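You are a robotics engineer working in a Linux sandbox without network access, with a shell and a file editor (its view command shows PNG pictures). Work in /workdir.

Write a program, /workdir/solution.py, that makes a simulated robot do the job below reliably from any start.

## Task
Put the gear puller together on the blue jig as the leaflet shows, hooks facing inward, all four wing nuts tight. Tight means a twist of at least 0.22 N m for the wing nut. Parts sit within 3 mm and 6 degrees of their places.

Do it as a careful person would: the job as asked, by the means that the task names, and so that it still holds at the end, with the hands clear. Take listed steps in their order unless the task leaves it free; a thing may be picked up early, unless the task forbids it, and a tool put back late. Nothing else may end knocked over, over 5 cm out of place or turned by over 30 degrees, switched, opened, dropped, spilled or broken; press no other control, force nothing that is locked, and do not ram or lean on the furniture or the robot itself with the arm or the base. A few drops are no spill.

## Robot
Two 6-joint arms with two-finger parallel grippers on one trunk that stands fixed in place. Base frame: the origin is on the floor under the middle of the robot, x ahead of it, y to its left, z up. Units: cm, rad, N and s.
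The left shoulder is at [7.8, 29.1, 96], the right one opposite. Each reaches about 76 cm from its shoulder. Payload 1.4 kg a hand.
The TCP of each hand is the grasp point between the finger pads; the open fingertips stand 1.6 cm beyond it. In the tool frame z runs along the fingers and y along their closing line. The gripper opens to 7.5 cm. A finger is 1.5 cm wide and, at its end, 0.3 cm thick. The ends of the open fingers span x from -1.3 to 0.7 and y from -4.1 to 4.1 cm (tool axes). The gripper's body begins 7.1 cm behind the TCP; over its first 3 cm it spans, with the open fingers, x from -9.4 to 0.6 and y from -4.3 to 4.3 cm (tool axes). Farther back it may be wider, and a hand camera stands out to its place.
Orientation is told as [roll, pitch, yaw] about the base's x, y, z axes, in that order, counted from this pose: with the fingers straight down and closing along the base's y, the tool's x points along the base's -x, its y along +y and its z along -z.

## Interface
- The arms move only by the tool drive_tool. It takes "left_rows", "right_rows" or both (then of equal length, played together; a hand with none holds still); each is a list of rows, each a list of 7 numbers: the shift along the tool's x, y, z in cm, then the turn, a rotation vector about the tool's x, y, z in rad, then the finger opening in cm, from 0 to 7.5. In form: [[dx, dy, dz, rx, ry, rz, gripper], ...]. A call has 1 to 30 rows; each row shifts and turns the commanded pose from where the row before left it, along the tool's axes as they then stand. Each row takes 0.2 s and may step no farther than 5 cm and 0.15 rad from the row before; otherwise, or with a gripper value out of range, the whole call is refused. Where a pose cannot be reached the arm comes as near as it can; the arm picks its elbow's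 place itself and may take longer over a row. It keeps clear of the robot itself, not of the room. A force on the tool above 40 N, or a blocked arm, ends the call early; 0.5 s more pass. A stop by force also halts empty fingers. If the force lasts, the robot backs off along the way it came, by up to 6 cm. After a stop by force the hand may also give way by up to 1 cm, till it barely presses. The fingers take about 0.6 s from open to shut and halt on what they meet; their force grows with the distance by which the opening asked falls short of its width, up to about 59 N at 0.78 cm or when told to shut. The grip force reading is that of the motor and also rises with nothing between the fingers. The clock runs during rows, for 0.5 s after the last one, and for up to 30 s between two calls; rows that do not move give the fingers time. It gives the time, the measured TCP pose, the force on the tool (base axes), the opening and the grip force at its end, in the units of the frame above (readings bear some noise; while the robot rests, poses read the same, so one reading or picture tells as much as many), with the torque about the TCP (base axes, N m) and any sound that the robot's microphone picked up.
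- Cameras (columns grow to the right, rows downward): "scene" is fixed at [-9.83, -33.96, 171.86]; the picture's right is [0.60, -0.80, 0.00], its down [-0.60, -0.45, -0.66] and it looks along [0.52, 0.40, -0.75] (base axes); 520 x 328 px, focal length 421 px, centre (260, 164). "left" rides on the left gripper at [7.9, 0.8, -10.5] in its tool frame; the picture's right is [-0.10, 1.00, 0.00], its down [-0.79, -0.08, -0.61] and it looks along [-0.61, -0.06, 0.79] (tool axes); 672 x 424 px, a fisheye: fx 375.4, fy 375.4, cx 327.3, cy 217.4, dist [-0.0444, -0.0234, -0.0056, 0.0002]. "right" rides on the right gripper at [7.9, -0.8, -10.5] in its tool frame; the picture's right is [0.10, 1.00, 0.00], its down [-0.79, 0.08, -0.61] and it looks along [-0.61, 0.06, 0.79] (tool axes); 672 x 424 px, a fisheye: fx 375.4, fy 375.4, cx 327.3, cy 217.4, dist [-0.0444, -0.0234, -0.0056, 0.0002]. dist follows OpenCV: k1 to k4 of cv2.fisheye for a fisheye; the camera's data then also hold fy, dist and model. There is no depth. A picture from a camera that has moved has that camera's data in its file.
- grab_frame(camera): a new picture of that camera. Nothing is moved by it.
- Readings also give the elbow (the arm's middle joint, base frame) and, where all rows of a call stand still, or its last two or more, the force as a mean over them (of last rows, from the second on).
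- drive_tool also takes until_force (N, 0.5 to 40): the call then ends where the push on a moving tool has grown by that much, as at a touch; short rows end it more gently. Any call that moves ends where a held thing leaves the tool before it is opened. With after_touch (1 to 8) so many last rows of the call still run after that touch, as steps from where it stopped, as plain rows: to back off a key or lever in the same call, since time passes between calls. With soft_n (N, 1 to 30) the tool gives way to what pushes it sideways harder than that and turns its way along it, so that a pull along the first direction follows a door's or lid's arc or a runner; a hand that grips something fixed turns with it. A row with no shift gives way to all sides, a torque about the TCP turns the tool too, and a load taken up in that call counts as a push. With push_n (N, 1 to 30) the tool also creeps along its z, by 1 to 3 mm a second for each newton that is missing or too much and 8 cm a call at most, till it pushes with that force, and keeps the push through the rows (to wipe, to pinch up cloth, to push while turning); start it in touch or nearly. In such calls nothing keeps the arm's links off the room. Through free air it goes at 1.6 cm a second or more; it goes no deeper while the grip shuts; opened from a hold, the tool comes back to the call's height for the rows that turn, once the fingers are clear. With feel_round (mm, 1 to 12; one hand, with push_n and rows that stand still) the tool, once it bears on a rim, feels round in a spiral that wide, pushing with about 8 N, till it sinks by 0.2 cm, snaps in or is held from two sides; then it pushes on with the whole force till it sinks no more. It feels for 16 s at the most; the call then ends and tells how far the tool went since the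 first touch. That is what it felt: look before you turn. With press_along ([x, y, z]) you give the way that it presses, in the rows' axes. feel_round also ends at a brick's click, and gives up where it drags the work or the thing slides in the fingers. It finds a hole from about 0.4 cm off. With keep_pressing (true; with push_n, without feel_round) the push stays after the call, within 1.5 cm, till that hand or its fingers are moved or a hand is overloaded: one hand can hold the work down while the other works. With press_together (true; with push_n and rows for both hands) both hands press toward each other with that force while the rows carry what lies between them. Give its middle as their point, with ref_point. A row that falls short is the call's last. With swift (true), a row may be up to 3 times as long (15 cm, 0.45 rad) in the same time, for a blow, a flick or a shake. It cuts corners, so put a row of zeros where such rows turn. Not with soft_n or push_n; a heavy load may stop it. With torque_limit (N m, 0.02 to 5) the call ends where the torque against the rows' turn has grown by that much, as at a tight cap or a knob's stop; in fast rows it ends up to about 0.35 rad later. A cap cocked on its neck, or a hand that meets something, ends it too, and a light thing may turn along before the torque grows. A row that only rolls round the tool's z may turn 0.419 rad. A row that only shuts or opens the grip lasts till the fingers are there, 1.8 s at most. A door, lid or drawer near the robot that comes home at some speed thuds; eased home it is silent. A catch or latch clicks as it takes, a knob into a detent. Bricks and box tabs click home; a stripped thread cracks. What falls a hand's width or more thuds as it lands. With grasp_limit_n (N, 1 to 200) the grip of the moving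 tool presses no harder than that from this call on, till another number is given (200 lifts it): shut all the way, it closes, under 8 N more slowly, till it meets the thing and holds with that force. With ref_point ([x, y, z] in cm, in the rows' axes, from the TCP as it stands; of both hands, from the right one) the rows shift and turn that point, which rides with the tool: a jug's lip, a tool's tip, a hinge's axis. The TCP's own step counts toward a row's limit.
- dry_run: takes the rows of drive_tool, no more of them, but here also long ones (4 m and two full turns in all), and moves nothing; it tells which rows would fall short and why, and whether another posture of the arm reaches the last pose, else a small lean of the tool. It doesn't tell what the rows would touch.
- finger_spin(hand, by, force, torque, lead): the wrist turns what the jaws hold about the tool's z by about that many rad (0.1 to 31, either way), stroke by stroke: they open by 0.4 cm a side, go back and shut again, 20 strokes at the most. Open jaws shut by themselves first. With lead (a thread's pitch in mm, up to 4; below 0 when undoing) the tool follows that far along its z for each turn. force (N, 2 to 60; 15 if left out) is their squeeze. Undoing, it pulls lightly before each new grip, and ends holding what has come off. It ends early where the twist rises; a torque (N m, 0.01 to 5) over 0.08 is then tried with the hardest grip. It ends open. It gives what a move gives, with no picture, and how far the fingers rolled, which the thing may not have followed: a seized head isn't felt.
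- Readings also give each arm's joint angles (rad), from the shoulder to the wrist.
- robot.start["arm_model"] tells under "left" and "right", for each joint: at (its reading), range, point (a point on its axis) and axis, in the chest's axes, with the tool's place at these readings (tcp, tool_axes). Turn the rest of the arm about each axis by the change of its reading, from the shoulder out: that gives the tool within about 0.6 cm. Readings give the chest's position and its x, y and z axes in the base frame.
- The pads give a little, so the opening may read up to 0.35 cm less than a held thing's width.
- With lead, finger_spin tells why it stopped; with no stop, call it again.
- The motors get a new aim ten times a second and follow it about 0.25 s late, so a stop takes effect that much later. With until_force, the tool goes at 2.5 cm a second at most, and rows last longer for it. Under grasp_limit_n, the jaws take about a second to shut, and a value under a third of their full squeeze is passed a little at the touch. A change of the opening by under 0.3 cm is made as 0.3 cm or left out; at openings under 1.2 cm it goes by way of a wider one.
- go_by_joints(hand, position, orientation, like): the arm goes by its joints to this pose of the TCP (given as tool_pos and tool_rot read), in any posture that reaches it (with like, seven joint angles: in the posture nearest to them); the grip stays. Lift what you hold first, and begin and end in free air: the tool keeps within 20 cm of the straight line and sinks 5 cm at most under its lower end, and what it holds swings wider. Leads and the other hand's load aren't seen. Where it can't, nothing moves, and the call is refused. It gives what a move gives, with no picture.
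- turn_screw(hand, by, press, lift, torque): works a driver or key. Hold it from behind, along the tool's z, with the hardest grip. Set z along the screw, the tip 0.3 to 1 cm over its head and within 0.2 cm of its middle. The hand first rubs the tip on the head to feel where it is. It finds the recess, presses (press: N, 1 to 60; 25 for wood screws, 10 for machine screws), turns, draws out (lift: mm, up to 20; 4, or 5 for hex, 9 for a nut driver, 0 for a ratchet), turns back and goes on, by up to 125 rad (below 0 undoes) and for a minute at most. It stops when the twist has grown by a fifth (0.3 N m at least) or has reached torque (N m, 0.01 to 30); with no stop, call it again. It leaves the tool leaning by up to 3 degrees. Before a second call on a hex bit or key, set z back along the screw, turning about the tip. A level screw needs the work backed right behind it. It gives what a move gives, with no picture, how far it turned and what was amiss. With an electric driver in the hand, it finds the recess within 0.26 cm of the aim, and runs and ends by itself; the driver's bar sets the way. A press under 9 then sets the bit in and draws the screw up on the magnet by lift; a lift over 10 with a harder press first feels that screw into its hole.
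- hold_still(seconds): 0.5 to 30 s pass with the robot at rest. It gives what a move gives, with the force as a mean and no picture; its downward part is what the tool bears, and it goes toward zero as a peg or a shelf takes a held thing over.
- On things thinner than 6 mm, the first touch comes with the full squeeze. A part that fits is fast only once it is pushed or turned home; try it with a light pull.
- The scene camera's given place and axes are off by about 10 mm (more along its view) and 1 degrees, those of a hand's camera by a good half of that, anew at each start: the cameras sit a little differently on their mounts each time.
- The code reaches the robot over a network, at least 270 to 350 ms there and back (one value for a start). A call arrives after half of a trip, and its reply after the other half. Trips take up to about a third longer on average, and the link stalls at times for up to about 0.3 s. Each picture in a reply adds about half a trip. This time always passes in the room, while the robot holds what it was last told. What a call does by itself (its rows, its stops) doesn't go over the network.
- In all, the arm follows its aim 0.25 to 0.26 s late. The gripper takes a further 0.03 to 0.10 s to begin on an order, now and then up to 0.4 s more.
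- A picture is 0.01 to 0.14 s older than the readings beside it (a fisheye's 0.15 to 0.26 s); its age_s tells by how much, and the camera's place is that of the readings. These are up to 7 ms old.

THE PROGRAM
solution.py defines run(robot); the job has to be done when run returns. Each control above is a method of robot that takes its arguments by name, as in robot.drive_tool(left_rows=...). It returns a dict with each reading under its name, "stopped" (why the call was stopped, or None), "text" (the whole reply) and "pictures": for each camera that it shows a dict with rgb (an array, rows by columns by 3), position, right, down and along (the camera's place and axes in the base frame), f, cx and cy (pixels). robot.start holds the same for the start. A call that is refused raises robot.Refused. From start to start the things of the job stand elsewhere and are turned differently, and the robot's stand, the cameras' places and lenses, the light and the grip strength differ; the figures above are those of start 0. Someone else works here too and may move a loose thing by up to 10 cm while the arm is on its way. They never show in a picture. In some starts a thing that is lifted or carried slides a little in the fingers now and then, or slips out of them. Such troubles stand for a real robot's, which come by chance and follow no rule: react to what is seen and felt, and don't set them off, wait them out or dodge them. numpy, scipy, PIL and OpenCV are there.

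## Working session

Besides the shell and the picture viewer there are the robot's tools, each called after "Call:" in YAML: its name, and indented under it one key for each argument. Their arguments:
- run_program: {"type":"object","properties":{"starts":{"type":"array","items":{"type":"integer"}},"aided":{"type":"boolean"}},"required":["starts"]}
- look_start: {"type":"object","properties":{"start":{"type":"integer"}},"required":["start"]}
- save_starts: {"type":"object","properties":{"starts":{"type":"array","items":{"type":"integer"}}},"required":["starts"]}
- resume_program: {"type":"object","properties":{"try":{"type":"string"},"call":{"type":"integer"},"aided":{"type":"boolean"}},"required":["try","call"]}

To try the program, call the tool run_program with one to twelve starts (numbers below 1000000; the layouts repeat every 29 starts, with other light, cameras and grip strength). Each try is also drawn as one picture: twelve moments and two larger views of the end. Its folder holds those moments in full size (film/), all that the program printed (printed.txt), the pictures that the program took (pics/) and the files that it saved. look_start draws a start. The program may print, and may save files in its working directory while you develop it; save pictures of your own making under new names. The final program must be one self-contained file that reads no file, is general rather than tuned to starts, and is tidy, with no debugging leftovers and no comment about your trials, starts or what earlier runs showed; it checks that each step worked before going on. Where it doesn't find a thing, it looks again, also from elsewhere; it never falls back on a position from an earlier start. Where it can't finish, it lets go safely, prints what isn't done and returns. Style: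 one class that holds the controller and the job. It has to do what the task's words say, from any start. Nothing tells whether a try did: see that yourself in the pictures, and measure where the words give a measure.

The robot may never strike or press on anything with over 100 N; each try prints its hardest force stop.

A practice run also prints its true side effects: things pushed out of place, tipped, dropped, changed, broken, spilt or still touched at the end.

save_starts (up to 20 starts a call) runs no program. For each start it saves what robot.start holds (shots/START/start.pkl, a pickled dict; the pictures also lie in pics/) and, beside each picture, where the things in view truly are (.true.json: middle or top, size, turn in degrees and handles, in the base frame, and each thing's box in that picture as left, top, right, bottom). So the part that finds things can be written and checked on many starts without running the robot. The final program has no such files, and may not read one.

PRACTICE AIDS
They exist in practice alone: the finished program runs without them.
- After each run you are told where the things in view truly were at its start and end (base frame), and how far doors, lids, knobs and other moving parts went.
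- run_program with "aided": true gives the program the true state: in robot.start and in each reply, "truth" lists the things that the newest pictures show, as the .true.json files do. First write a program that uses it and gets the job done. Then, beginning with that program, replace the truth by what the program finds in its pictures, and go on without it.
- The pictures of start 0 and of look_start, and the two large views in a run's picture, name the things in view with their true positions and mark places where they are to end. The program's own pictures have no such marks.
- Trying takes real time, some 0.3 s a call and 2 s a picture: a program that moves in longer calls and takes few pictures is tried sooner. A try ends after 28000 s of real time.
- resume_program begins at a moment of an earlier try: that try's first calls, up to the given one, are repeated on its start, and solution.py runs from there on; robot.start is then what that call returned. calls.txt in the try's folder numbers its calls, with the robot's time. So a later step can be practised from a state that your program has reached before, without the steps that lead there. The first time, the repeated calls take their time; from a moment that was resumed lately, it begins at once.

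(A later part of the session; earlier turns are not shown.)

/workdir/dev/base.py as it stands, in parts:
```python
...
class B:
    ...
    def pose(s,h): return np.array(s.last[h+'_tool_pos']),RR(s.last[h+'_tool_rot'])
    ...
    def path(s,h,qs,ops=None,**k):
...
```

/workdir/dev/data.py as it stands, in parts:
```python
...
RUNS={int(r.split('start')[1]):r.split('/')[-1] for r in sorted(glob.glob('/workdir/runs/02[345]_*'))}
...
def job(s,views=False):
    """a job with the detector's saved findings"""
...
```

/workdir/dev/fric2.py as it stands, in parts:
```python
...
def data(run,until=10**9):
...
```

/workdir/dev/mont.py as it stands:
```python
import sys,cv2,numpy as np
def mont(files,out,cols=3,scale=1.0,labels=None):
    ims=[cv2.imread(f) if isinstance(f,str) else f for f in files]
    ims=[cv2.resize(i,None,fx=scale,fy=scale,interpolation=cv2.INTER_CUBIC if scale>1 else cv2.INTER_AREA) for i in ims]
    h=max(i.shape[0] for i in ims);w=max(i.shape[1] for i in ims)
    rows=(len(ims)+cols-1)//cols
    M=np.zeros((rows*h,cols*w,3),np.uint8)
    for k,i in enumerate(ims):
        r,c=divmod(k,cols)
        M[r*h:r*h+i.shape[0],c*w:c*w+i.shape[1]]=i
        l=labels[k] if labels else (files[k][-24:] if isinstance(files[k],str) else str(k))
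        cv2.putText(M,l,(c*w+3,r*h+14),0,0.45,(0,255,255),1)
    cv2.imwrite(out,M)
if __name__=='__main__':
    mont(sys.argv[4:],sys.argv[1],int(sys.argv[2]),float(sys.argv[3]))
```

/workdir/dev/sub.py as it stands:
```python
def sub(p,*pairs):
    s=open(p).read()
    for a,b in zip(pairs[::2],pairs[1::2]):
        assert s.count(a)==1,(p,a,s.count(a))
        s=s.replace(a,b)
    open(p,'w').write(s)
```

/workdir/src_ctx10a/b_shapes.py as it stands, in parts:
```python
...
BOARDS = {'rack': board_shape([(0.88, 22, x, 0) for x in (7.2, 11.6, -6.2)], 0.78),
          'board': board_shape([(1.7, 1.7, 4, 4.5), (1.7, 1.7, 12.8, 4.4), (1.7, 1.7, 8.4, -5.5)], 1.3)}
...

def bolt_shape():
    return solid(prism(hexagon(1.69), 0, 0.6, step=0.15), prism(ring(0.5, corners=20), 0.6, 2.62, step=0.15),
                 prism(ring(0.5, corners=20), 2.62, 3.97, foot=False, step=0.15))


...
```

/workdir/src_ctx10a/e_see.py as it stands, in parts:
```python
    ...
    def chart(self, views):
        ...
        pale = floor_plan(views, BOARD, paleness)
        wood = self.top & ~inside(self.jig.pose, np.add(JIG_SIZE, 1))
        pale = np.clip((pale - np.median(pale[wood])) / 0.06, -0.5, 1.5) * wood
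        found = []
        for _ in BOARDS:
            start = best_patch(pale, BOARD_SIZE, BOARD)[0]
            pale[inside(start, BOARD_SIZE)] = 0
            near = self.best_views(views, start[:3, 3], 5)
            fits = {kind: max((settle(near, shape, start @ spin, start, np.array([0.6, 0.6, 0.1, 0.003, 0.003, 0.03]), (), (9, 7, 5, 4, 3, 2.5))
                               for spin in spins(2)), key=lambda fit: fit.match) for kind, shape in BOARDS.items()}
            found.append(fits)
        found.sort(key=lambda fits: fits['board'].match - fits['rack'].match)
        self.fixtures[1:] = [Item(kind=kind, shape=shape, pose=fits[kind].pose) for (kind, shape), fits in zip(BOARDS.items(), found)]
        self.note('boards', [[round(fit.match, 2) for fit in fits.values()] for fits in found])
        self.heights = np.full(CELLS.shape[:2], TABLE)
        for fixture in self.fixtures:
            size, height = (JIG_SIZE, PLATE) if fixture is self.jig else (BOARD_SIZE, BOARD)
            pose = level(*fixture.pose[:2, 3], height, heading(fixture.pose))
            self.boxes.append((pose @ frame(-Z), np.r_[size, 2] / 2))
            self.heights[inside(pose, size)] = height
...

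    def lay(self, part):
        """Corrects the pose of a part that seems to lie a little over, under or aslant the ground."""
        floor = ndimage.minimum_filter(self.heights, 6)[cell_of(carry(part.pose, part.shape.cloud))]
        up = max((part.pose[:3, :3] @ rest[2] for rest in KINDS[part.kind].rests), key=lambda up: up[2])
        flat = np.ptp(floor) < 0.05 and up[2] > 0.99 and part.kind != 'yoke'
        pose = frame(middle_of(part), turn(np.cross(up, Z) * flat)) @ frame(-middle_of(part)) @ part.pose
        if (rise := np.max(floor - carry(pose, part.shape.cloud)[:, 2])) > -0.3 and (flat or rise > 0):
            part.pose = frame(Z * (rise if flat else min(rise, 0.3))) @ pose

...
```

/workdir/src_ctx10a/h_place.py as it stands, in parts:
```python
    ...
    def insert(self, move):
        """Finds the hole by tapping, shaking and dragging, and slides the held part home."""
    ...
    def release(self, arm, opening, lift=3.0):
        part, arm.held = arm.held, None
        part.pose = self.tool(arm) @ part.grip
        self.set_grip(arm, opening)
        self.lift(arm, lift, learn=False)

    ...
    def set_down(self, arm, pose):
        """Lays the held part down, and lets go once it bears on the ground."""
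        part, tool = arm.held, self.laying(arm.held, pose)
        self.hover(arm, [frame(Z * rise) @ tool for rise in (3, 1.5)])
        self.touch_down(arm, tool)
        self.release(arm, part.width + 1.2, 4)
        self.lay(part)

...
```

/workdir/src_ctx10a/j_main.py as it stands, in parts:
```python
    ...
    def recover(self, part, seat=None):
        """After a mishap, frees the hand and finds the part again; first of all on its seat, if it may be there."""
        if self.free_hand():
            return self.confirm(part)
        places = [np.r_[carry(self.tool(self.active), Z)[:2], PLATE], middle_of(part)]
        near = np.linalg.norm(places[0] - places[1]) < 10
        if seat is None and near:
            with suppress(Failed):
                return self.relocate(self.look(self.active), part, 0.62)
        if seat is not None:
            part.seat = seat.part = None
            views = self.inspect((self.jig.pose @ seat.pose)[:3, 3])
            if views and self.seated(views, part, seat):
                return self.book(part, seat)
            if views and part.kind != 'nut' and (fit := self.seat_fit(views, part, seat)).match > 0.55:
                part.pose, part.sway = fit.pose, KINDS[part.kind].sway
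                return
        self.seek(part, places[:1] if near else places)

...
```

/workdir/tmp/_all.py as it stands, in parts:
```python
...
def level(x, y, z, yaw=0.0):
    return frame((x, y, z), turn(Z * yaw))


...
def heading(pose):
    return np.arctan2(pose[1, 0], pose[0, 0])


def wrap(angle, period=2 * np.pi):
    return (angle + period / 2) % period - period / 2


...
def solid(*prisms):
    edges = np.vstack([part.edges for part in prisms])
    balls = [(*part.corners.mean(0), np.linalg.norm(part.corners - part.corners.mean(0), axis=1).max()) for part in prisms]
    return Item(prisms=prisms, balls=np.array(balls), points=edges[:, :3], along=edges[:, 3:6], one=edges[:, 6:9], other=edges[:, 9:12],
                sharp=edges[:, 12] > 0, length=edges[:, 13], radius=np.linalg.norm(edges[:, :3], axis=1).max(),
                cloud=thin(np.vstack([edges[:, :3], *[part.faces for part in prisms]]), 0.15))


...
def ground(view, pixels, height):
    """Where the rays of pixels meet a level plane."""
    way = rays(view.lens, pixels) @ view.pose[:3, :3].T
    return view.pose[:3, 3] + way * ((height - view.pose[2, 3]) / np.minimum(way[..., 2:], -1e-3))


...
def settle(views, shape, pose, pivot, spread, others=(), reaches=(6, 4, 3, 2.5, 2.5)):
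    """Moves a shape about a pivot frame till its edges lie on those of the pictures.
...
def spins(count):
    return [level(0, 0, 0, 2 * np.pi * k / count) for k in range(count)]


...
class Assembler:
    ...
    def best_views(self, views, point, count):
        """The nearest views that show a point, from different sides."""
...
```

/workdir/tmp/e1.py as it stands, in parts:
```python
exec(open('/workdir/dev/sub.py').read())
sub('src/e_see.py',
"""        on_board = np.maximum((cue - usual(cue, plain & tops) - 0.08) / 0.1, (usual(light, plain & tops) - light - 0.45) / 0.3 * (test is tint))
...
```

```bash
cd /workdir; for r in 103 100 92 99 94; do echo "== $r"; awk '/######## seat 1[5-8]/{print} /^[0-9]+ (twisted (True|False)|stroke|proof|nut )/{print}' runs/035_start$r/log.txt | grep -B7 -E '########' | cut -c1-150 | tail -n +2; awk '/^[0-9]+ (twisted (True|False)|stroke|proof|nut )/{print}' runs/035_start$r/log.txt | tail -5 | cut -c1-150; done
```

```text
== 103
--
648 nut 0.78 [  0.1   0.1   1.9 | -0.1  -0.0 -96.5] off [  0.5  -0.2  -1.1 |  0.3   0.3   0.1]
648 stroke 9 left 12 1.88 0.80 -0.00
655 twisted True [-0.06, 0.04, 0.09] [  1.9  -0.7  -0.9 |  0.2  -0.5 -178.9]
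658 nut 0.73 [  0.3   0.1   1.5 | -0.1  -0.1  84.6] off [ -0.1   1.3  -0.8 | -0.1  -0.1  -0.1]
658 stroke 10 left 12 1.88 0.80 -0.00
663 twisted True [0.11, 0.38, 0.56] [  1.5  -1.5  -0.6 |  0.8  -1.0 -177.0]
666 nut 0.77 [  0.2   0.1   1.6 |  0.1   0.0 110.1] off [ -0.1  -1.3  -0.4 | -1.0  -0.3 -157.8]
######## seat 16 nut t 1288.9 cpu 73 real 24.8
--
782 twisted True [0.01, 0.19, 0.3] [  1.5  -0.5  -1.1 |  0.6  -0.6 -178.0]
783 proof [0.14, 0.33, 0.37] 0.10
784 proof [-0.03, 0.11, 0.4] 0.10
785 proof [0.01, 0.12, 0.43] 0.10
786 proof [0.03, 0.24, 0.47] 0.10
787 proof [0.0, 0.23, 0.5] 0.10
790 nut 0.78 [  0.2   0.2   1.1 | -0.0   0.1  96.4] off [ -2.3   0.7   0.9 | -0.1  -0.4  22.3]
######## seat 17 nut t 1589.9 cpu 79 real 32.5
--
900 nut 0.76 [ -0.1   0.1   1.1 | -0.1  -0.1 -94.2] off [ -0.3  -1.0   0.6 | -0.2  -0.2  -0.2]
900 stroke 4 left 12 1.88 0.80 -0.00
905 twisted True [-0.02, -0.01, 0.06] [  1.7   0.5  -0.9 |  0.4  -0.2 -179.5]
908 nut 0.74 [ -0.1   0.1   0.7 | -0.2   0.0  87.5] off [ -0.7   0.9   0.7 |  0.1   0.1   0.9]
908 stroke 5 left 12 1.88 0.80 -0.00
913 twisted True [-0.02, 0.21, 0.48] [  1.2   0.4  -1.2 |  0.6  -0.6 -176.8]
916 nut 0.77 [  0.0   0.1   0.5 | -0.2   0.0 112.7] off [  0.2  -0.8   1.6 | -0.3  -0.2 -158.3]
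######## seat 18 nut t 1901.4 cpu 88 real 41.5
1126 proof [-0.1, 0.09, 0.31] 0.10
1127 proof [-0.1, 0.27, 0.35] 0.10
1128 proof [-0.01, 0.33, 0.42] 0.10
1129 proof [0.13, 0.34, 0.52] 0.10
1132 nut 0.74 [  0.1   0.3   1.8 | -0.1   0.0  97.5] off [ -1.1   0.3   2.3 |  2.1   0.3  20.5]
== 100
--
750 stroke 16 right 9 1.88 2.30 30.00
754 twisted True [0.05, 0.02, 0.17] [ -1.9  -0.4  -0.8 | -0.7   0.1 -134.3]
757 nut 0.65 [  0.1   0.2   0.3 |  0.3   0.1 153.0] off [  1.1  -0.9   1.8 |  0.2   0.0  49.1]
757 stroke 17 right 5 4.28 2.50 30.00
762 twisted False [0.1, -0.04, -0.04] [ -0.3   0.3  -0.2 | -0.0   0.1  -9.6]
763 proof [0.07, 0.04, 0.58] 0.10
766 nut 0.69 [ -0.4   0.3  -0.8 | -0.2  -0.1 141.3] off [  2.7   0.6  -1.7 | -0.2  -0.1  -0.0]
######## seat 16 nut t 1455.4 cpu 101 real 27.8
--
890 twisted True [-0.03, 0.09, 0.1] [ -0.5  -0.2  -0.9 | -0.6  -0.1 -179.5]
893 nut 0.70 [ -0.0   0.3   1.0 | -0.1  -0.3 -140.5] off [ -1.0  -0.6  -0.8 |  0.1   0.2   1.0]
893 stroke 11 left 12 1.88 0.80 5.00
898 twisted False [-0.18, -0.12, -0.02] [ -0.2   0.0  -0.7 | -1.1  -0.3 -112.9]
899 proof [-0.16, 0.01, 0.44] 0.10
900 proof [-0.12, -0.03, 0.49] 0.10
903 nut 0.77 [  0.3   0.2  -0.5 |  0.1   0.2 130.0] off [  0.7  -0.0  -2.2 | -0.6  -0.0  27.7]
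######## seat 17 nut t 1770.9 cpu 109 real 37.3
--
1046 nut 0.72 [ -0.2   0.4   0.8 | -0.0  -0.2 -126.8] off [ -1.8  -0.8  -2.0 |  0.1   0.4   0.3]
1046 stroke 9 left 12 1.88 0.80 -0.00
1051 twisted True [0.08, 0.05, 0.09] [ -2.8  -3.9  -1.0 | -0.2  -0.4 -179.6]
1054 nut 0.73 [ -0.1   0.4   0.1 | -0.2   0.0  53.9] off [  3.5   0.4  -2.7 |  0.5  -0.4   0.0]
1054 stroke 10 left 12 1.88 0.80 -0.00
1059 twisted True [0.34, 0.42, 0.61] [ -1.4  -1.7  -1.2 | -0.4  -1.1 -176.9]
1062 nut 0.72 [ -0.1   0.3  -0.4 | -0.2   0.0  80.2] off [ -0.9  -0.4  -1.7 | -1.3  -0.4 -157.0]
######## seat 18 nut t 2158.6 cpu 138 real 46.3
1182 twisted False [-0.16, 0.03, 0.0] [  0.4   0.1  -1.5 |  0.3   0.1 -137.3]
1183 proof [-0.04, 0.02, 0.45] 0.10
1184 proof [0.0, -0.09, 0.45] 0.10
1185 proof [-0.08, 0.03, 0.54] 0.10
1188 nut 0.73 [ -0.2   0.5   0.8 | -0.3  -0.0   6.7] off [ -0.1  -0.4   2.1 |  0.2   0.3  42.1]
== 92
--
694 stroke 21 right 5 1.88 0.00 25.00
698 twisted True [0.09, 0.06, 0.16] [ -0.9  -0.2  -0.4 | -0.2   0.3 -74.5]
701 nut 0.68 [  0.2   0.7   1.3 |  0.3   0.3 167.9] off [ -0.0  -0.3  -0.0 | -0.2  -0.1   0.4]
701 stroke 22 right 7 4.28 2.50 35.00
706 twisted False [0.11, -0.04, 0.03] [  0.1   0.9  -0.2 |  0.1   0.1 -37.1]
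707 proof [0.04, 0.27, 0.58] 0.10
710 nut 0.62 [ -0.1  -0.1  -0.3 |  0.0   0.1 124.8] off [ -0.9   1.0  -3.3 |  0.4  -1.0  -3.5]
######## seat 16 nut t 1325.5 cpu 78 real 26.4
--
941 stroke 5 left 8 1.88 1.30 30.00
946 twisted True [0.02, -0.04, 0.2] [ -1.7   0.5  -1.1 | -0.6   0.3 -119.3]
950 nut 0.81 [ -0.1   0.1   0.3 | -0.0  -0.1 -103.0] off [  0.5   0.4  -1.2 |  0.9   0.1  16.4]
950 stroke 6 left 9 1.88 2.30 30.00
957 twisted False [0.25, 0.2, 0.0] [  1.2   1.0   0.1 | -0.4  -0.8  -7.3]
958 proof [0.14, 0.32, 0.49] 0.11
961 nut 0.72 [  0.0  -0.2  -0.1 |  0.1   0.1 -121.7] off [  2.1  -1.3  -2.0 | -1.2   0.1  -7.9]
######## seat 17 nut t 1841.0 cpu 89 real 38.8
--
1061 twisted True [0.09, 0.01, 0.09] [ -0.3   0.3  -0.4 |  0.7  -0.7 -179.3]
1064 nut 0.79 [ -0.2   0.0   0.9 |  0.2  -0.1 -34.1] off [  0.7  -0.5  -1.5 |  0.6   0.7   0.6]
1064 stroke 10 right 12 1.88 0.80 10.00
1070 twisted True [0.25, -0.01, 0.4] [ -1.1   0.6  -0.4 |  0.1  -0.7 -177.3]
1071 proof [0.3, -0.02, 0.45] 0.11
1072 proof [0.37, -0.02, 0.52] 0.11
1075 nut 0.56 [ -0.1  -0.0   0.5 |  0.0   0.1 156.1] off [ -0.9  -0.3  -0.9 | -0.7  -0.4  13.1]
######## seat 18 nut t 2128.9 cpu 95 real 46.3
1173 twisted True [0.04, -0.01, 0.09] [  2.1   0.5  -0.5 |  0.5   0.4 -179.2]
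1176 nut 0.78 [ -0.1  -0.1   1.0 |  0.2   0.0 -33.6] off [ -0.3  -1.4  -0.8 | -0.2   0.4  -0.2]
1176 stroke 10 right 12 1.88 0.80 -0.00
1181 twisted True [-0.19, 0.08, 0.53] [  1.9  -0.5  -1.0 |  0.6  -0.1 -176.8]
1184 nut 0.77 [ -0.2  -0.0   0.9 | -0.0   0.0  -6.9] off [  0.1   1.1   0.1 |  0.8  -0.2 -156.6]
== 99
--
690 nut 0.72 [ -0.2   0.2   1.3 |  0.0  -0.3 -97.8] off [  1.1  -0.9  -0.7 |  0.3  -0.2  -0.4]
690 stroke 9 left 12 1.88 0.80 -0.00
695 twisted True [-0.09, 0.05, 0.04] [  0.6  -3.2  -0.9 | -0.3  -0.2 -179.6]
698 nut 0.69 [ -0.2   0.2   0.6 | -0.3  -0.0  83.7] off [  2.6   1.7  -0.6 | -0.4   0.1   1.3]
698 stroke 10 left 12 1.88 0.80 -0.00
704 twisted True [-0.02, 0.3, 0.56] [  1.0   3.0  -1.4 |  0.7   0.3 -176.9]
707 nut 0.68 [ -0.1   0.1   0.6 | -0.2  -0.1 110.6] off [  2.3  -1.8   0.3 |  0.4  -0.2 -156.1]
######## seat 16 nut t 1358.0 cpu 60 real 26.5
--
812 stroke 10 left 12 1.88 0.80 -0.00
817 twisted True [-0.07, 0.0, 0.36] [  0.7  -1.5  -1.0 |  0.5  -0.3 -177.7]
818 proof [0.06, -0.06, 0.34] 0.10
819 proof [0.07, -0.04, 0.42] 0.10
820 proof [0.1, 0.06, 0.46] 0.10
821 proof [0.09, 0.1, 0.48] 0.10
824 nut 0.77 [  0.1   0.1   0.0 |  0.1  -0.1 128.7] off [ -0.7  -0.3   0.7 | -0.9   0.7 -158.3]
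######## seat 17 nut t 1653.3 cpu 66 real 36.0
--
946 nut 0.74 [ -0.2   0.0   1.2 | -0.1  -0.1 111.2] off [  1.7   0.8   0.3 | -0.3  -0.5   0.5]
946 stroke 9 left 12 1.88 0.80 -0.00
951 twisted True [-0.06, -0.03, 0.07] [  1.0  -1.2  -1.2 |  0.0  -0.1 -179.1]
954 nut 0.76 [ -0.2  -0.1   0.6 |  0.2  -0.1 -68.2] off [ -0.9  -1.2   0.3 |  0.3   0.3  -0.2]
954 stroke 10 left 12 1.88 0.80 -0.00
960 twisted True [-0.15, 0.2, 0.6] [  0.1  -1.8  -1.5 |  0.3  -0.7 -176.2]
963 nut 0.81 [ -0.3   0.2   0.9 | -0.1   0.0 138.6] off [  2.7  -0.0   1.7 | -0.4  -0.6  23.1]
######## seat 18 nut t 1994.7 cpu 76 real 44.9
1072 proof [0.0, -0.04, 0.36] 0.10
1073 proof [-0.01, -0.02, 0.34] 0.10
1074 proof [-0.04, 0.1, 0.43] 0.10
1075 proof [-0.12, 0.19, 0.48] 0.10
1078 nut 0.71 [ -0.1   0.1   0.4 | -0.1   0.0 100.5] off [  0.1  -1.7   1.3 | -0.0   0.5 -157.3]
== 94
--
1004 proof [0.03, 0.03, 0.52] 0.10
1007 nut 0.66 [  0.0   0.5   3.5 | -0.1  -0.0 -64.3] off [ -0.5  -1.0   2.3 | -0.1  -0.0   5.3]
1008 nut 0.71 [ -0.2   0.5   3.7 | -0.0  -0.1 -66.9] off [ -0.4   0.3   0.3 | -0.4  -0.5  -1.5]
1008 stroke 16 left 7 4.28 2.50 25.00
1013 twisted False [0.23, 0.13, -0.02] [ -0.2   0.0   0.0 | -0.1  -0.3  -4.5]
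1014 proof [0.2, 0.12, 0.73] 0.10
1017 nut 0.70 [ -0.2  -0.2  -0.2 |  0.3  -0.1 -75.4] off [  0.2   0.6  -3.0 | -0.1   0.0  -0.6]
######## seat 16 nut t 1823.2 cpu 87 real 36.0
--
1126 stroke 10 left 12 1.88 0.80 5.00
1134 twisted True [0.1, 0.1, 0.33] [  0.5   1.8  -1.1 |  0.2  -0.2 -177.8]
1135 proof [-0.04, -0.05, 0.38] 0.10
1136 proof [0.04, 0.15, 0.43] 0.10
1137 proof [-0.12, -0.11, 0.44] 0.10
1138 proof [0.04, 0.06, 0.48] 0.10
1141 nut 0.76 [ -0.2   0.0   0.4 | -0.1  -0.0 113.2] off [  2.7  -0.7   0.6 | -0.4  -0.3 -149.3]
######## seat 17 nut t 2119.0 cpu 93 real 43.4
--
1294 nut 0.78 [ -0.2   0.1   0.9 | -0.1  -0.1  85.2] off [  0.7   1.3  -0.4 |  0.1  -0.2   0.5]
1294 stroke 2 left 12 1.88 0.80 -0.00
1300 twisted True [-0.02, 0.04, 0.1] [ -0.1  -2.8  -0.7 | -0.6  -0.4 -179.7]
1304 nut 0.76 [ -0.2   0.1   0.4 |  0.0  -0.2 -94.5] off [ -2.4  -0.8  -0.1 |  0.7   0.5   0.0]
1304 stroke 3 left 12 1.88 0.80 -0.00
1310 twisted True [-0.08, 0.15, 0.53] [  1.0   0.4  -1.4 |  0.1   0.2 -176.8]
1313 nut 0.80 [ -0.3   0.3   0.6 | -0.2   0.0 110.5] off [  0.3   0.8   1.2 | -0.2   0.0  22.2]
######## seat 18 nut t 2509.1 cpu 112 real 52.1
1433 nut 0.74 [  0.0   0.0   0.7 | -0.0   0.1  30.8] off [ -0.1   1.8   2.5 |  0.1   0.4  -0.4]
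1433 stroke 11 left 12 1.88 1.30 -0.00
1438 twisted False [-0.13, -0.01, 0.03] [ -0.2   0.7  -0.1 | -0.0   0.0 -79.3]
1439 proof [-0.17, -0.06, 0.53] 0.10
1442 nut 0.75 [ -0.3   0.2   0.7 | -0.0   0.1 171.1] off [ -0.7   0.5   1.5 |  0.2   0.2 -138.7]
```

```bash
cd /workdir; cat dev/lib.py; cat > tmp/b1.py <<'EOF'
exec(open('/workdir/dev/data.py').read())
cv2.setNumThreads(1)
for s in map(int,sys.argv[1:]):
    if s not in RUNS: continue
    j,V=job(s,True)
    out=[]
    for f in j.fixtures[1:]:
        start=level(*f.pose[:3,3],wrap(heading(f.pose),np.pi))
        near=j.best_views(V,start[:3,3],5)
        posts=solid(*f.shape.prisms[1:])
        row=[]
        for spin in spins(2):
            fit=settle(near,f.shape,start@spin,start,np.array([0.6,0.6,0.1,0.003,0.003,0.03]),(),(9,7,5,4,3,2.5))
            p=settle(near,posts,fit.pose,fit.pose,np.array([0.1,0.1,0.05,0.003,0.003,0.01]),(),(3,2.5))
            row.append('%.2f/%.2f'%(fit.match,p.match))
        out.append(f.kind+' '+' '.join(row))
    print(s,' | '.join(out),flush=True)
EOF
(python3 tmp/b1.py 0 1 2 3 4 5 6 7 8 9 10 11 12 13 > tmp/o1.txt 2>&1 &  python3 tmp/b1.py 14 15 16 17 18 19 20 21 23 25 26 27 28 > tmp/o2.txt 2>&1; wait); cat tmp/o1.txt tmp/o2.txt
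```

```text
import sys,glob,pickle,time
for f in sorted(glob.glob('/workdir/src/[a-y]_*.py')): _src=globals().get('_src','')+open(f).read()
open('/workdir/tmp/_all.py','w').write(_src); exec(compile(_src,'/workdir/tmp/_all.py','exec')); del _src
sys.path.insert(0,'/workdir/dev')
from mont import mont
np.set_printoptions(precision=3,suppress=True,linewidth=200)
def draw(view,things,others=(),s=2,img=None,col=(0,255,0)):
    im=cv2.resize(np.clip(view.raw[:,:,::-1] if hasattr(view,'raw') else view.rgb[:,:,::-1],0,255).astype(np.uint8),None,fx=s,fy=s,interpolation=cv2.INTER_CUBIC) if img is None else img
    for shape,pose in things:
      for u in pixels_of(view,carry(pose,shape.points[outline(view,shape,pose,others)])):
        x,y=np.round((u+0.5)*s-0.5).astype(int); im[y,x]=col
        if s>=3: im[y:y+2,x:x+2]=col
    return im
def crop(view,im,p,w,h,s):
    u=pixels_of(view,p); x=int(np.clip(u[0]-w/2,0,672-w));y=int(np.clip(u[1]-h/2,0,424-h))
    return cv2.rotate(im[y*s:(y+h)*s,x*s:(x+w)*s],cv2.ROTATE_180)
def loadrun(run):
    d=pickle.load(open(glob.glob(f'/workdir/runs/{run}/log.pkl')[0],'rb'))
    d['pics']=[e for e in d['log'] if e['kind']=='pic']
    return d
def rgb(e): return cv2.imdecode(e['pic']['rgb'],1)
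def viewof(e,pose=None):
    p=dict(e['pic']);p['rgb']=rgb(e); v=make_view(p,e['pose'] if pose is None else pose); v.raw=p['rgb']; v.opening=e['op']; v.joints=e['q']; return v
0 rack 0.51/0.46 0.42/0.31 | board 0.59/0.41 0.51/0.03
1 rack 0.63/0.54 0.50/0.32 | board 0.68/0.51 0.62/0.05
2 rack 0.60/0.51 0.44/0.31 | board 0.57/0.35 0.52/0.04
3 rack 0.54/0.46 0.50/0.35 | board 0.51/0.35 0.47/0.18
4 rack 0.55/0.48 0.43/0.32 | board 0.57/0.35 0.57/0.04
5 rack 0.61/0.51 0.46/0.29 | board 0.63/0.45 0.54/0.05
6 rack 0.61/0.51 0.48/0.33 | board 0.62/0.48 0.62/0.03
7 rack 0.60/0.56 0.47/0.33 | board 0.67/0.41 0.61/0.07
8 rack 0.50/0.46 0.43/0.35 | board 0.55/0.42 0.52/0.05
9 rack 0.60/0.54 0.45/0.32 | board 0.65/0.40 0.63/0.08
10 rack 0.54/0.46 0.44/0.26 | board 0.65/0.37 0.66/0.04
11 rack 0.65/0.58 0.48/0.34 | board 0.69/0.52 0.66/0.10
12 rack 0.56/0.51 0.43/0.31 | board 0.51/0.44 0.46/0.03
13 rack 0.57/0.50 0.44/0.31 | board 0.47/0.33 0.46/0.06
14 rack 0.62/0.52 0.45/0.32 | board 0.55/0.44 0.51/0.04
15 rack 0.56/0.49 0.46/0.30 | board 0.73/0.53 0.68/0.03
16 rack 0.58/0.50 0.48/0.35 | board 0.63/0.43 0.57/0.07
17 rack 0.67/0.58 0.47/0.33 | board 0.67/0.44 0.61/0.11
18 rack 0.63/0.59 0.47/0.35 | board 0.56/0.49 0.51/0.09
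19 rack 0.56/0.50 0.46/0.33 | board 0.53/0.41 0.49/0.02
20 rack 0.62/0.53 0.48/0.32 | board 0.57/0.41 0.51/0.03
21 rack 0.59/0.55 0.45/0.32 | board 0.57/0.36 0.55/0.10
23 rack 0.52/0.46 0.43/0.30 | board 0.53/0.41 0.48/0.02
25 rack 0.52/0.45 0.44/0.30 | board 0.62/0.38 0.63/0.06
26 rack 0.64/0.55 0.44/0.30 | board 0.65/0.44 0.65/0.06
27 rack 0.61/0.53 0.43/0.33 | board 0.67/0.45 0.61/0.05
28 rack 0.61/0.55 0.43/0.31 | board 0.62/0.50 0.60/0.10
```

```bash
cd /workdir; python3 - <<'EOF'
import sys; sys.path.insert(0,'dev')
from sub import sub
sub('src/e_see.py',
"""            fits = {kind: max((settle(near, shape, start @ spin, start, np.array([0.6, 0.6, 0.1, 0.003, 0.003, 0.03]), (), (9, 7, 5, 4, 3, 2.5))
                               for spin in spins(2)), key=lambda fit: fit.match) for kind, shape in BOARDS.items()}
            found.append(fits)
""",
"""            found.append({kind: max((board_fit(near, shape, start @ spin) for spin in spins(2)), key=lambda fit: fit.match)
                          for kind, shape in BOARDS.items()})
""",
'''    def lay(self, part):
        """Corrects the pose of a part that seems to lie a little over, under or aslant the ground."""''',
'''    def lay(self, part, play=0.3):
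        """Corrects the pose of a part that seems to lie over, under or aslant the ground, within some play."""''',
"up[2] > 0.99 and part.kind != 'yoke'","up[2] > 1 - play / 30 and part.kind != 'yoke'",
"[:, 2])) > -0.3 and (flat or rise > 0):","[:, 2])) > -play and (flat or rise > 0):")
sub('src/b_shapes.py',
'''def bolt_shape():''',
'''def board_fit(views, shape, start):
    """Fits a board to views.  What stands on it counts once more, since only that tells which way round it lies."""
    spread = np.array([0.6, 0.6, 0.1, 0.003, 0.003, 0.03])
    fit = settle(views, shape, start, start, spread, (), (9, 7, 5, 4, 3, 2.5))
    fit.match += settle(views, solid(*shape.prisms[1:]), fit.pose, fit.pose, spread / 4, (), (3, 2.5)).match
    return fit


def bolt_shape():''')
sub('src/h_place.py',"""        self.release(arm, part.width + 1.2, 4)
        self.lay(part)""","""        self.release(arm, part.width + 1.2, 4)
        self.lay(part, 3)""")
sub('src/j_main.py',"        if seat is None and near:","        if seat is None and near and len(self.setbacks) < 5:")
EOF
sed -n '/######## seat 13/,/^651/p' runs/035_start94/log.txt | cut -c1-140
```

```text
######## seat 13 washer t 906.3 cpu 61 real 15.6
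525 === move washer washer left True 5.33 [37.9, -20.6, 75.5] 30.17 2.20 906.30
528 refit washer 0.72 [  1.1  -7.1   0.2 | -0.2  -0.0  -0.1]
532 reach [  0.9   0.4   0.6 |  0.8  -0.1  -0.3]
533 shut 2.20 2.07 60.00
535 held washer 0.77 [ -0.0  -0.1   0.2 | -2.6  -3.4  -2.0] 2.07
539 held washer 0.76 [  0.2  -0.0  -0.1 |  0.2  -0.6  -0.3] 2.07
539 jig 0.76 [  0.3  -0.7   0.2]
540 aimed [ -1.2  -1.1  14.5 |  0.2   0.3   0.1]
541 tap [ -0.4   0.9   9.1 |  0.5   0.6   0.0]
542 shaken [ -0.2   2.3   9.3 |  0.8   0.6  -0.2]
545 aslant [  0.9   0.2   9.6 | -3.1  11.8  -0.1]
546 dragged [ -0.2   0.3   8.8 | -3.1  11.9   0.6]
547 levelled [  4.0   0.7   8.6 | -0.7   0.1   0.4]
550 held washer 0.77 [  0.1  -0.0   0.1 | -1.0   0.1   0.3] 2.07
550 jig 0.75 [  1.4  -1.5   0.2]
553 aimed [  1.0   2.7  15.2 | -0.0  -0.9   0.2]
554 tap [ -1.4   1.5   9.4 | -0.5   0.1  -0.0]
555 shaken [ -1.6   0.3   9.3 | -0.4   0.2  -0.4]
559 aslant [ -0.2   1.9   9.9 | -2.0  12.2   0.3]
560 dragged [ -1.6   1.4   9.4 | -2.0  12.3   0.5]
561 levelled [  2.1   1.7   8.7 | -0.6  -0.0   0.5]
564 held washer 0.75 [  0.0  -0.0  -0.0 | -0.3   0.0   0.1] 2.07
564 jig 0.76 [  1.2  -0.9   0.1]
567 aimed [  0.5   2.2  16.2 | -0.2  -0.0   0.0]
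568 tap [ -1.3   2.1   9.5 | -0.7   1.0  -0.0]
569 shaken [ -1.2   2.4   9.5 | -0.6   1.0  -0.1]
573 aslant [ -0.0   2.1   9.9 | -2.9  12.0   0.2]
574 dragged [ -1.8   0.9   9.2 | -2.9  12.1   0.2]
575 levelled [  2.2   1.8   8.8 | -0.4   0.2   0.2]
578 held washer 0.78 [ -0.0  -0.1  -0.1 |  0.5  -0.2  -0.3] 2.07
578 jig 0.75 [  1.0  -0.8   0.0]
581 aimed [  0.3   2.5  13.7 |  0.4   1.0   0.2]
582 tap [ -3.0   1.9   9.6 | -0.2   1.9   0.1]
583 shaken [ -2.9   2.5   9.4 |  0.1   1.9  -0.5]
587 aslant [ -0.1   0.3   9.7 | -3.1  11.6  -0.2]
588 dragged [ -1.7   0.1   9.0 | -3.2  11.8   0.1]
589 levelled [  2.2   0.7   8.9 | -0.3   0.1   0.2]
592 held washer 0.78 [ -0.0   0.1   0.0 | -0.8  -0.4  -0.2] 2.07
592 jig 0.74 [  1.1  -1.3   0.1]
594 aimed [  1.0   0.3  13.1 | -0.4  -0.4   0.0]
595 tap [ -1.0  -1.0   9.4 | -0.6   0.3  -0.2]
596 shaken [ -0.5   0.3   9.1 | -0.4   0.3  -0.6]
599 aslant [  1.0  -1.1   9.4 | -3.5  11.8  -0.2]
600 dragged [ -0.1  -0.8   8.8 | -3.5  11.8   0.1]
601 levelled [  3.9   0.0   8.7 | -0.0   0.2   0.2]
604 held washer 0.79 [  0.0  -0.1   0.1 | -0.3  -0.2  -0.2] 2.07
604 jig 0.74 [  1.1  -0.4  -0.0]
605 aimed [  1.2  -0.1  16.1 |  0.0  -0.0  -0.1]
606 tap [ -7.8   1.0   9.2 |  0.4   1.7  -0.2]
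607 shaken [ -7.1   1.0   9.4 |  0.5   1.6  -0.4]
611 aslant [  2.0   0.1  10.0 | -4.1  11.3   0.1]
612 dragged [  0.2  -0.8   9.5 | -4.1  11.4   0.4]
613 levelled [  3.9  -0.6   8.9 | -0.4   0.4   0.4]
616 held washer 0.75 [ -0.0   0.0  -0.1 |  0.0   0.2   0.0] 2.07
616 jig 0.75 [  0.9  -0.8   0.0]
619 aimed [ -1.0  -0.2  13.2 | -0.3   0.6  -0.2]
620 tap [ -1.3   1.6   9.4 | -0.4   1.1   0.3]
621 shaken [ -1.7  -0.2   9.4 | -0.2   1.1  -0.3]
625 aslant [ -1.2   0.9   9.9 | -2.7  12.0   0.0]
626 dragged [ -2.6   1.2   9.6 | -2.8  12.2   0.5]
627 levelled [  1.3   1.5   8.9 | -0.5   0.1   0.4]
628 !! trouble a washer would not go into its place
641 refit washer 0.77 [ -3.6   8.2  -0.3 |  0.2   0.0   0.5]
641 === move washer washer left True 1.60 [47.6, 41.5, 75.4] 5.17 2.20 1117.40
644 refit washer 0.74 [  0.4   0.8  -0.1 |  0.0   0.0   0.4]
649 reach [ -0.1  -0.8   0.5 |  0.1  -0.3  -0.3]
650 shut 2.20 0.00 36.90
651 !! trouble a washer was missed
```

```bash
cd /workdir; awk '$1>=520 && $1<=660' runs/035_start90/log.txt | grep -vE 'identify|review|slot' | cut -c1-190
```

```text
520 jig 0.68 [ -0.2   2.8   0.6]
520 seat washer 0.50 [  0.1  -0.2   6.9 |  0.5  -0.3   0.0] else (0.52, array([ 0.03, -0.01,  0.93,  0.05, -0.05, -0.  ]))
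520 verdict 0.50 [  0.1  -0.2   6.9 |  0.5  -0.3   0.0]
523 held washer 0.63 [ -0.1   0.2  -0.5 | -2.7   0.6   0.6] 2.05
523 jig 0.70 [ -0.5   2.8   0.1]
526 aimed [  1.0   3.1  19.4 |  0.1  -0.7   0.1]
527 tap [ -0.8   2.7  13.0 | -0.6  -0.6   0.3]
528 shaken [  1.1   0.4  12.0 | -0.9  -0.6   0.4]
532 aslant [ -1.1  -1.4  10.2 |  7.7  -7.8   0.3]
533 dragged [  0.4  -1.2   6.3 |  7.3  -7.1   0.1]
534 levelled [  1.7   0.9   7.0 |  0.2  -0.5  -0.2]
535 sunk [  2.1   2.0   6.7 |  0.2  -0.4  -0.3]
536 jig 0.67 [  0.5   3.4   1.2]
536 seat washer 0.48 [ -0.0   0.0   6.9 |  0.2   0.2   0.0] else (0.52, array([0.01, 0.02, 0.67, 0.01, 0.02, 0.  ]))
536 verdict 0.48 [ -0.0   0.0   6.9 |  0.2   0.2   0.0]
539 held washer 0.58 [ -0.0  -0.1   0.1 | -0.7   0.4   0.4] 2.05
539 jig 0.63 [  1.1   3.5   0.8]
542 aimed [ -0.2  -0.2  17.5 |  0.3  -0.9  -0.1]
543 tap [ -0.3   1.0  10.8 |  0.3  -0.8  -0.0]
544 shaken [  0.6   1.4   7.2 |  0.1  -0.9   0.5]
545 sunk [  0.1   0.4   6.3 |  0.1  -0.9   0.1]
546 jig 0.62 [  0.6   3.5   1.3]
546 seat washer 0.62 [ -0.0   0.0   6.2 |  0.2   0.2   0.0] else (0.61, array([-0.  ,  0.01,  0.62,  0.02,  0.03, -0.  ]))
546 verdict 0.62 [ -0.0   0.0   6.2 |  0.2   0.2   0.0]
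549 jig None [  0.0   0.0   0.0]
549 seat washer 0.24 [ -0.0  -0.0  -0.1 | -0.0  -0.0   0.0] else (0.36, array([ 0.03, -0.01,  0.99,  0.24,  0.36, -0.01]))
549 verdict 0.00 [  0.3  -0.1   9.9 | 13.6  20.7  -0.3]
549 !! trouble a washer is not on its seat
558 jig 0.73 [  0.7  -0.5   0.3]
558 jig 0.74 [  0.7   0.1   0.2]
558 jig 0.75 [  1.0  -0.1   0.6]
558 seat washer 0.68 [ -0.4  -0.0  -0.0 | -0.0  -0.3  -0.0] else (0.73, array([-0.08,  0.06,  0.16, -0.04, -0.04, -0.  ]))
558 verdict 0.68 [ -0.4  -0.0  -0.0 | -0.0  -0.3  -0.0]
558 === move washer washer right True 1.92 [43.4, -28.2, 75.5] 14.96 2.20 1038.20
563 refit washer 0.61 [  0.4   1.5   0.1 |  0.0   0.0   0.2]
566 reach [  0.4  -1.1   0.0 |  0.1  -0.2   0.7]
567 shut 2.20 2.05 54.50
569 held washer 0.65 [ -1.0  -0.6  -0.1 |  1.3   0.7   0.2] 2.05
573 held washer 0.69 [ -0.2   0.2  -0.2 | -0.4   0.4  -0.2] 2.05
573 jig 0.73 [ -0.8   2.1   0.7]
574 aimed [ -0.1   0.9  16.3 |  0.7   0.4   0.0]
575 tap [ -0.6  -2.3  10.5 | -0.0   0.8   0.0]
576 shaken [  0.4  -2.8  10.5 | -0.2   0.6   0.2]
578 aslant [ -2.2  -1.3   9.6 |  5.7  -9.1   0.1]
579 dragged [  2.1   1.5   3.9 |  5.5  -9.0   0.1]
580 levelled [  2.4   2.5   1.3 |  0.2  -0.1   0.2]
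581 jig 0.72 [ -0.6   2.3   0.5]
581 seat washer 0.48 [ -0.1   0.1   6.0 | -0.2  -0.2   0.0] else (0.73, array([-0.05,  0.07,  0.49, -0.04,  0.07,  0.  ]))
581 verdict 0.73 [ -0.5   0.7   4.9 | -2.5   4.3   0.0]
584 jig 0.70 [  0.4   2.3  -0.3]
584 seat washer 0.44 [ -0.1   0.2   0.0 | -0.0  -0.2   0.0] else (0.65, array([-0.04,  0.04,  0.24, -0.08,  0.02, -0.  ]))
584 verdict 0.65 [ -0.4   0.4   2.4 | -4.8   1.4  -0.0]
584 !! trouble a washer is not on its seat
594 jig 0.75 [ -0.7  -1.0   0.1]
594 jig 0.73 [  0.8   0.0   0.8]
594 jig 0.76 [  1.6  -0.1   1.1]
594 seat washer 0.67 [  0.1   0.6   0.2 | -0.2  -0.1  -0.0] else (0.74, array([-0.01,  0.1 ,  0.13, -0.06, -0.  ,  0.  ]))
594 verdict 0.74 [ -0.1   1.0   1.3 | -3.4  -0.2   0.0]
594 === move nut nut left True 2.73 [31.7, -3.7, 74.0] 30.00 1.88 1109.90
597 refit nut 0.71 [ -1.4  -0.2   0.1 |  0.0   0.0   0.2]
601 reach [ -1.5  -0.0   0.5 | -0.3  -0.2   0.2]
602 shut 1.88 1.75 54.40
604 held nut 0.71 [ -0.7  -0.5  -0.2 | -0.5  -0.4  -1.0] 1.75
608 held nut 0.78 [ -0.4  -0.0  -0.1 |  0.2   0.5   0.9] 1.75
608 jig 0.68 [  1.1   1.5   1.0]
611 aimed [ -0.5  -2.3  12.0 | -0.3  -0.8  -0.2]
612 tap [ -0.0  -2.1   8.4 |  0.3  -1.0  -0.3]
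613 tap [ -0.6  -3.0   8.6 |  0.3  -1.0  -0.2]
614 tap [ -0.1  -1.4   8.5 |  0.3  -1.0  -0.1]
615 tap [  0.3  -0.8   8.2 |  0.4  -1.0  -0.1]
616 twisted [  1.0  -2.9   7.8 | -0.8  -1.1 -125.0]
618 wobble 0.24
622 jig 0.69 [  1.6  -1.6   2.0]
622 nut 0.78 [  0.5  -0.1   8.4 |  0.1   0.2  84.0] off [  2.2   1.2  -1.6 |  0.3  -0.7  -0.5]
622 stroke 0 left 5 4.28 2.50 25.00
625 swung 0.70 [  0.8   0.7  -1.7 |  0.2   0.2  -0.2]
626 shut 4.28 4.26 54.00
627 twisted True [0.02, -0.05, 0.1] [ -1.1   0.0  -1.2 | -0.1   0.3 -74.4]
630 jig 0.72 [  1.4  -2.1   1.6]
630 nut 0.81 [  0.6   0.0   8.3 |  0.2   0.2   9.7] off [ -0.5   2.0  -0.8 |  0.3  -0.3   0.0]
630 stroke 1 left 9 1.88 0.50 40.00
632 swung 0.85 [ -2.3   0.4   0.8 | -0.2  -0.3  -0.4]
633 shut 1.88 1.79 31.90
634 twisted True [0.03, -0.03, 0.08] [ -2.6   1.7  -1.2 | -0.8   1.3 -126.3]
637 jig 0.73 [  0.8  -2.1   2.3]
637 nut 0.76 [  0.7  -0.1   7.8 | -0.4   0.0 -116.2] off [ -0.7   0.6  -0.8 |  1.2  -0.2   0.3]
637 stroke 2 left 9 1.88 1.30 35.00
639 swung 0.87 [ -1.3   0.3   1.7 | -0.7   0.1  -0.2]
640 shut 1.88 0.04 0.10
641 !! trouble a nut was missed
649 jig 0.72 [  2.7   0.5   3.7]
649 jig 0.74 [  1.5   0.6   0.9]
649 jig 0.79 [  1.4  -0.1   1.1]
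649 nut 0.78 [  0.2  -0.5   7.5 |  0.1   0.1 -115.0] off [ -1.2  -2.3  -2.6 | -0.3   0.5   1.0]
651 jig 0.77 [  1.3  -0.4   1.2]
651 nut 0.80 [  0.2   0.0   8.1 | -0.0   0.0 -115.0] off [ -0.5  -0.1   0.6 |  0.0  -0.1   0.0]
651 stroke 0 left 9 1.88 1.30 35.00
656 swung 0.65 [ -1.7   0.2   0.5 |  0.2   1.0  -0.9]
657 shut 1.88 1.79 32.10
658 twisted True [-0.02, -0.05, 0.12] [ -1.1   0.8  -0.7 | -0.2   0.3 -134.3]
```

```bash
cd /workdir; cat dev/pic.py; python3 dev/pic.py 035_start94:539,550,592,616 220 3 all
```

```text
"""pic.py RUN call[,call..] [w] [scale] [overlay] : crops round the fingertips"""
exec(open('/workdir/dev/lib.py').read())
import os
w=int(sys.argv[2]) if len(sys.argv)>2 else 160; sc=int(sys.argv[3]) if len(sys.argv)>3 else 3; ov=len(sys.argv)>4
ims=[];tags=[];D={}
for spec in sys.argv[1].split(','):
    if ':' in spec: run,spec=spec.split(':')
    if run not in D: D[run]=loadrun(run)
    e=min(D[run]['pics'],key=lambda e:abs(e['n']-int(spec))); v=viewof(e)
    v.raw=(255*(v.raw/255)**0.7).astype(np.uint8)
    A=make_arm(e['h'],pickle.load(open('/workdir/shots/0/start.pkl','rb'))); A.error=e['error']; T=tool_at(A,e['q'])
    th=[(KINDS[k].shape,p if g is None else T@g) for k,p,g,s in e['parts']]
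    im=draw(v,(th if sys.argv[4]=='all' else [(KINDS[t.kind].shape,e['jig']@t.pose) for t in seats() if t.kind in sys.argv[4].split(',')]) if ov else [],th if ov and sys.argv[4]=='all' else [],sc)
    x=int(np.clip(int(os.environ.get("CX",335))-w/2,0,672-w)); h=min(424,w*4//5); y=int(np.clip(int(os.environ.get('CY',215))-h/2,0,424-h))
    ims.append(cv2.rotate(im[y*sc:(y+h)*sc,x*sc:(x+w)*sc],cv2.ROTATE_180)); tags.append(f"{run} #{e['n']} {e.get('tag','')}")
mont(ims,'/workdir/tmp/a.png',max(1,1400//(w*sc)),1,tags)
```

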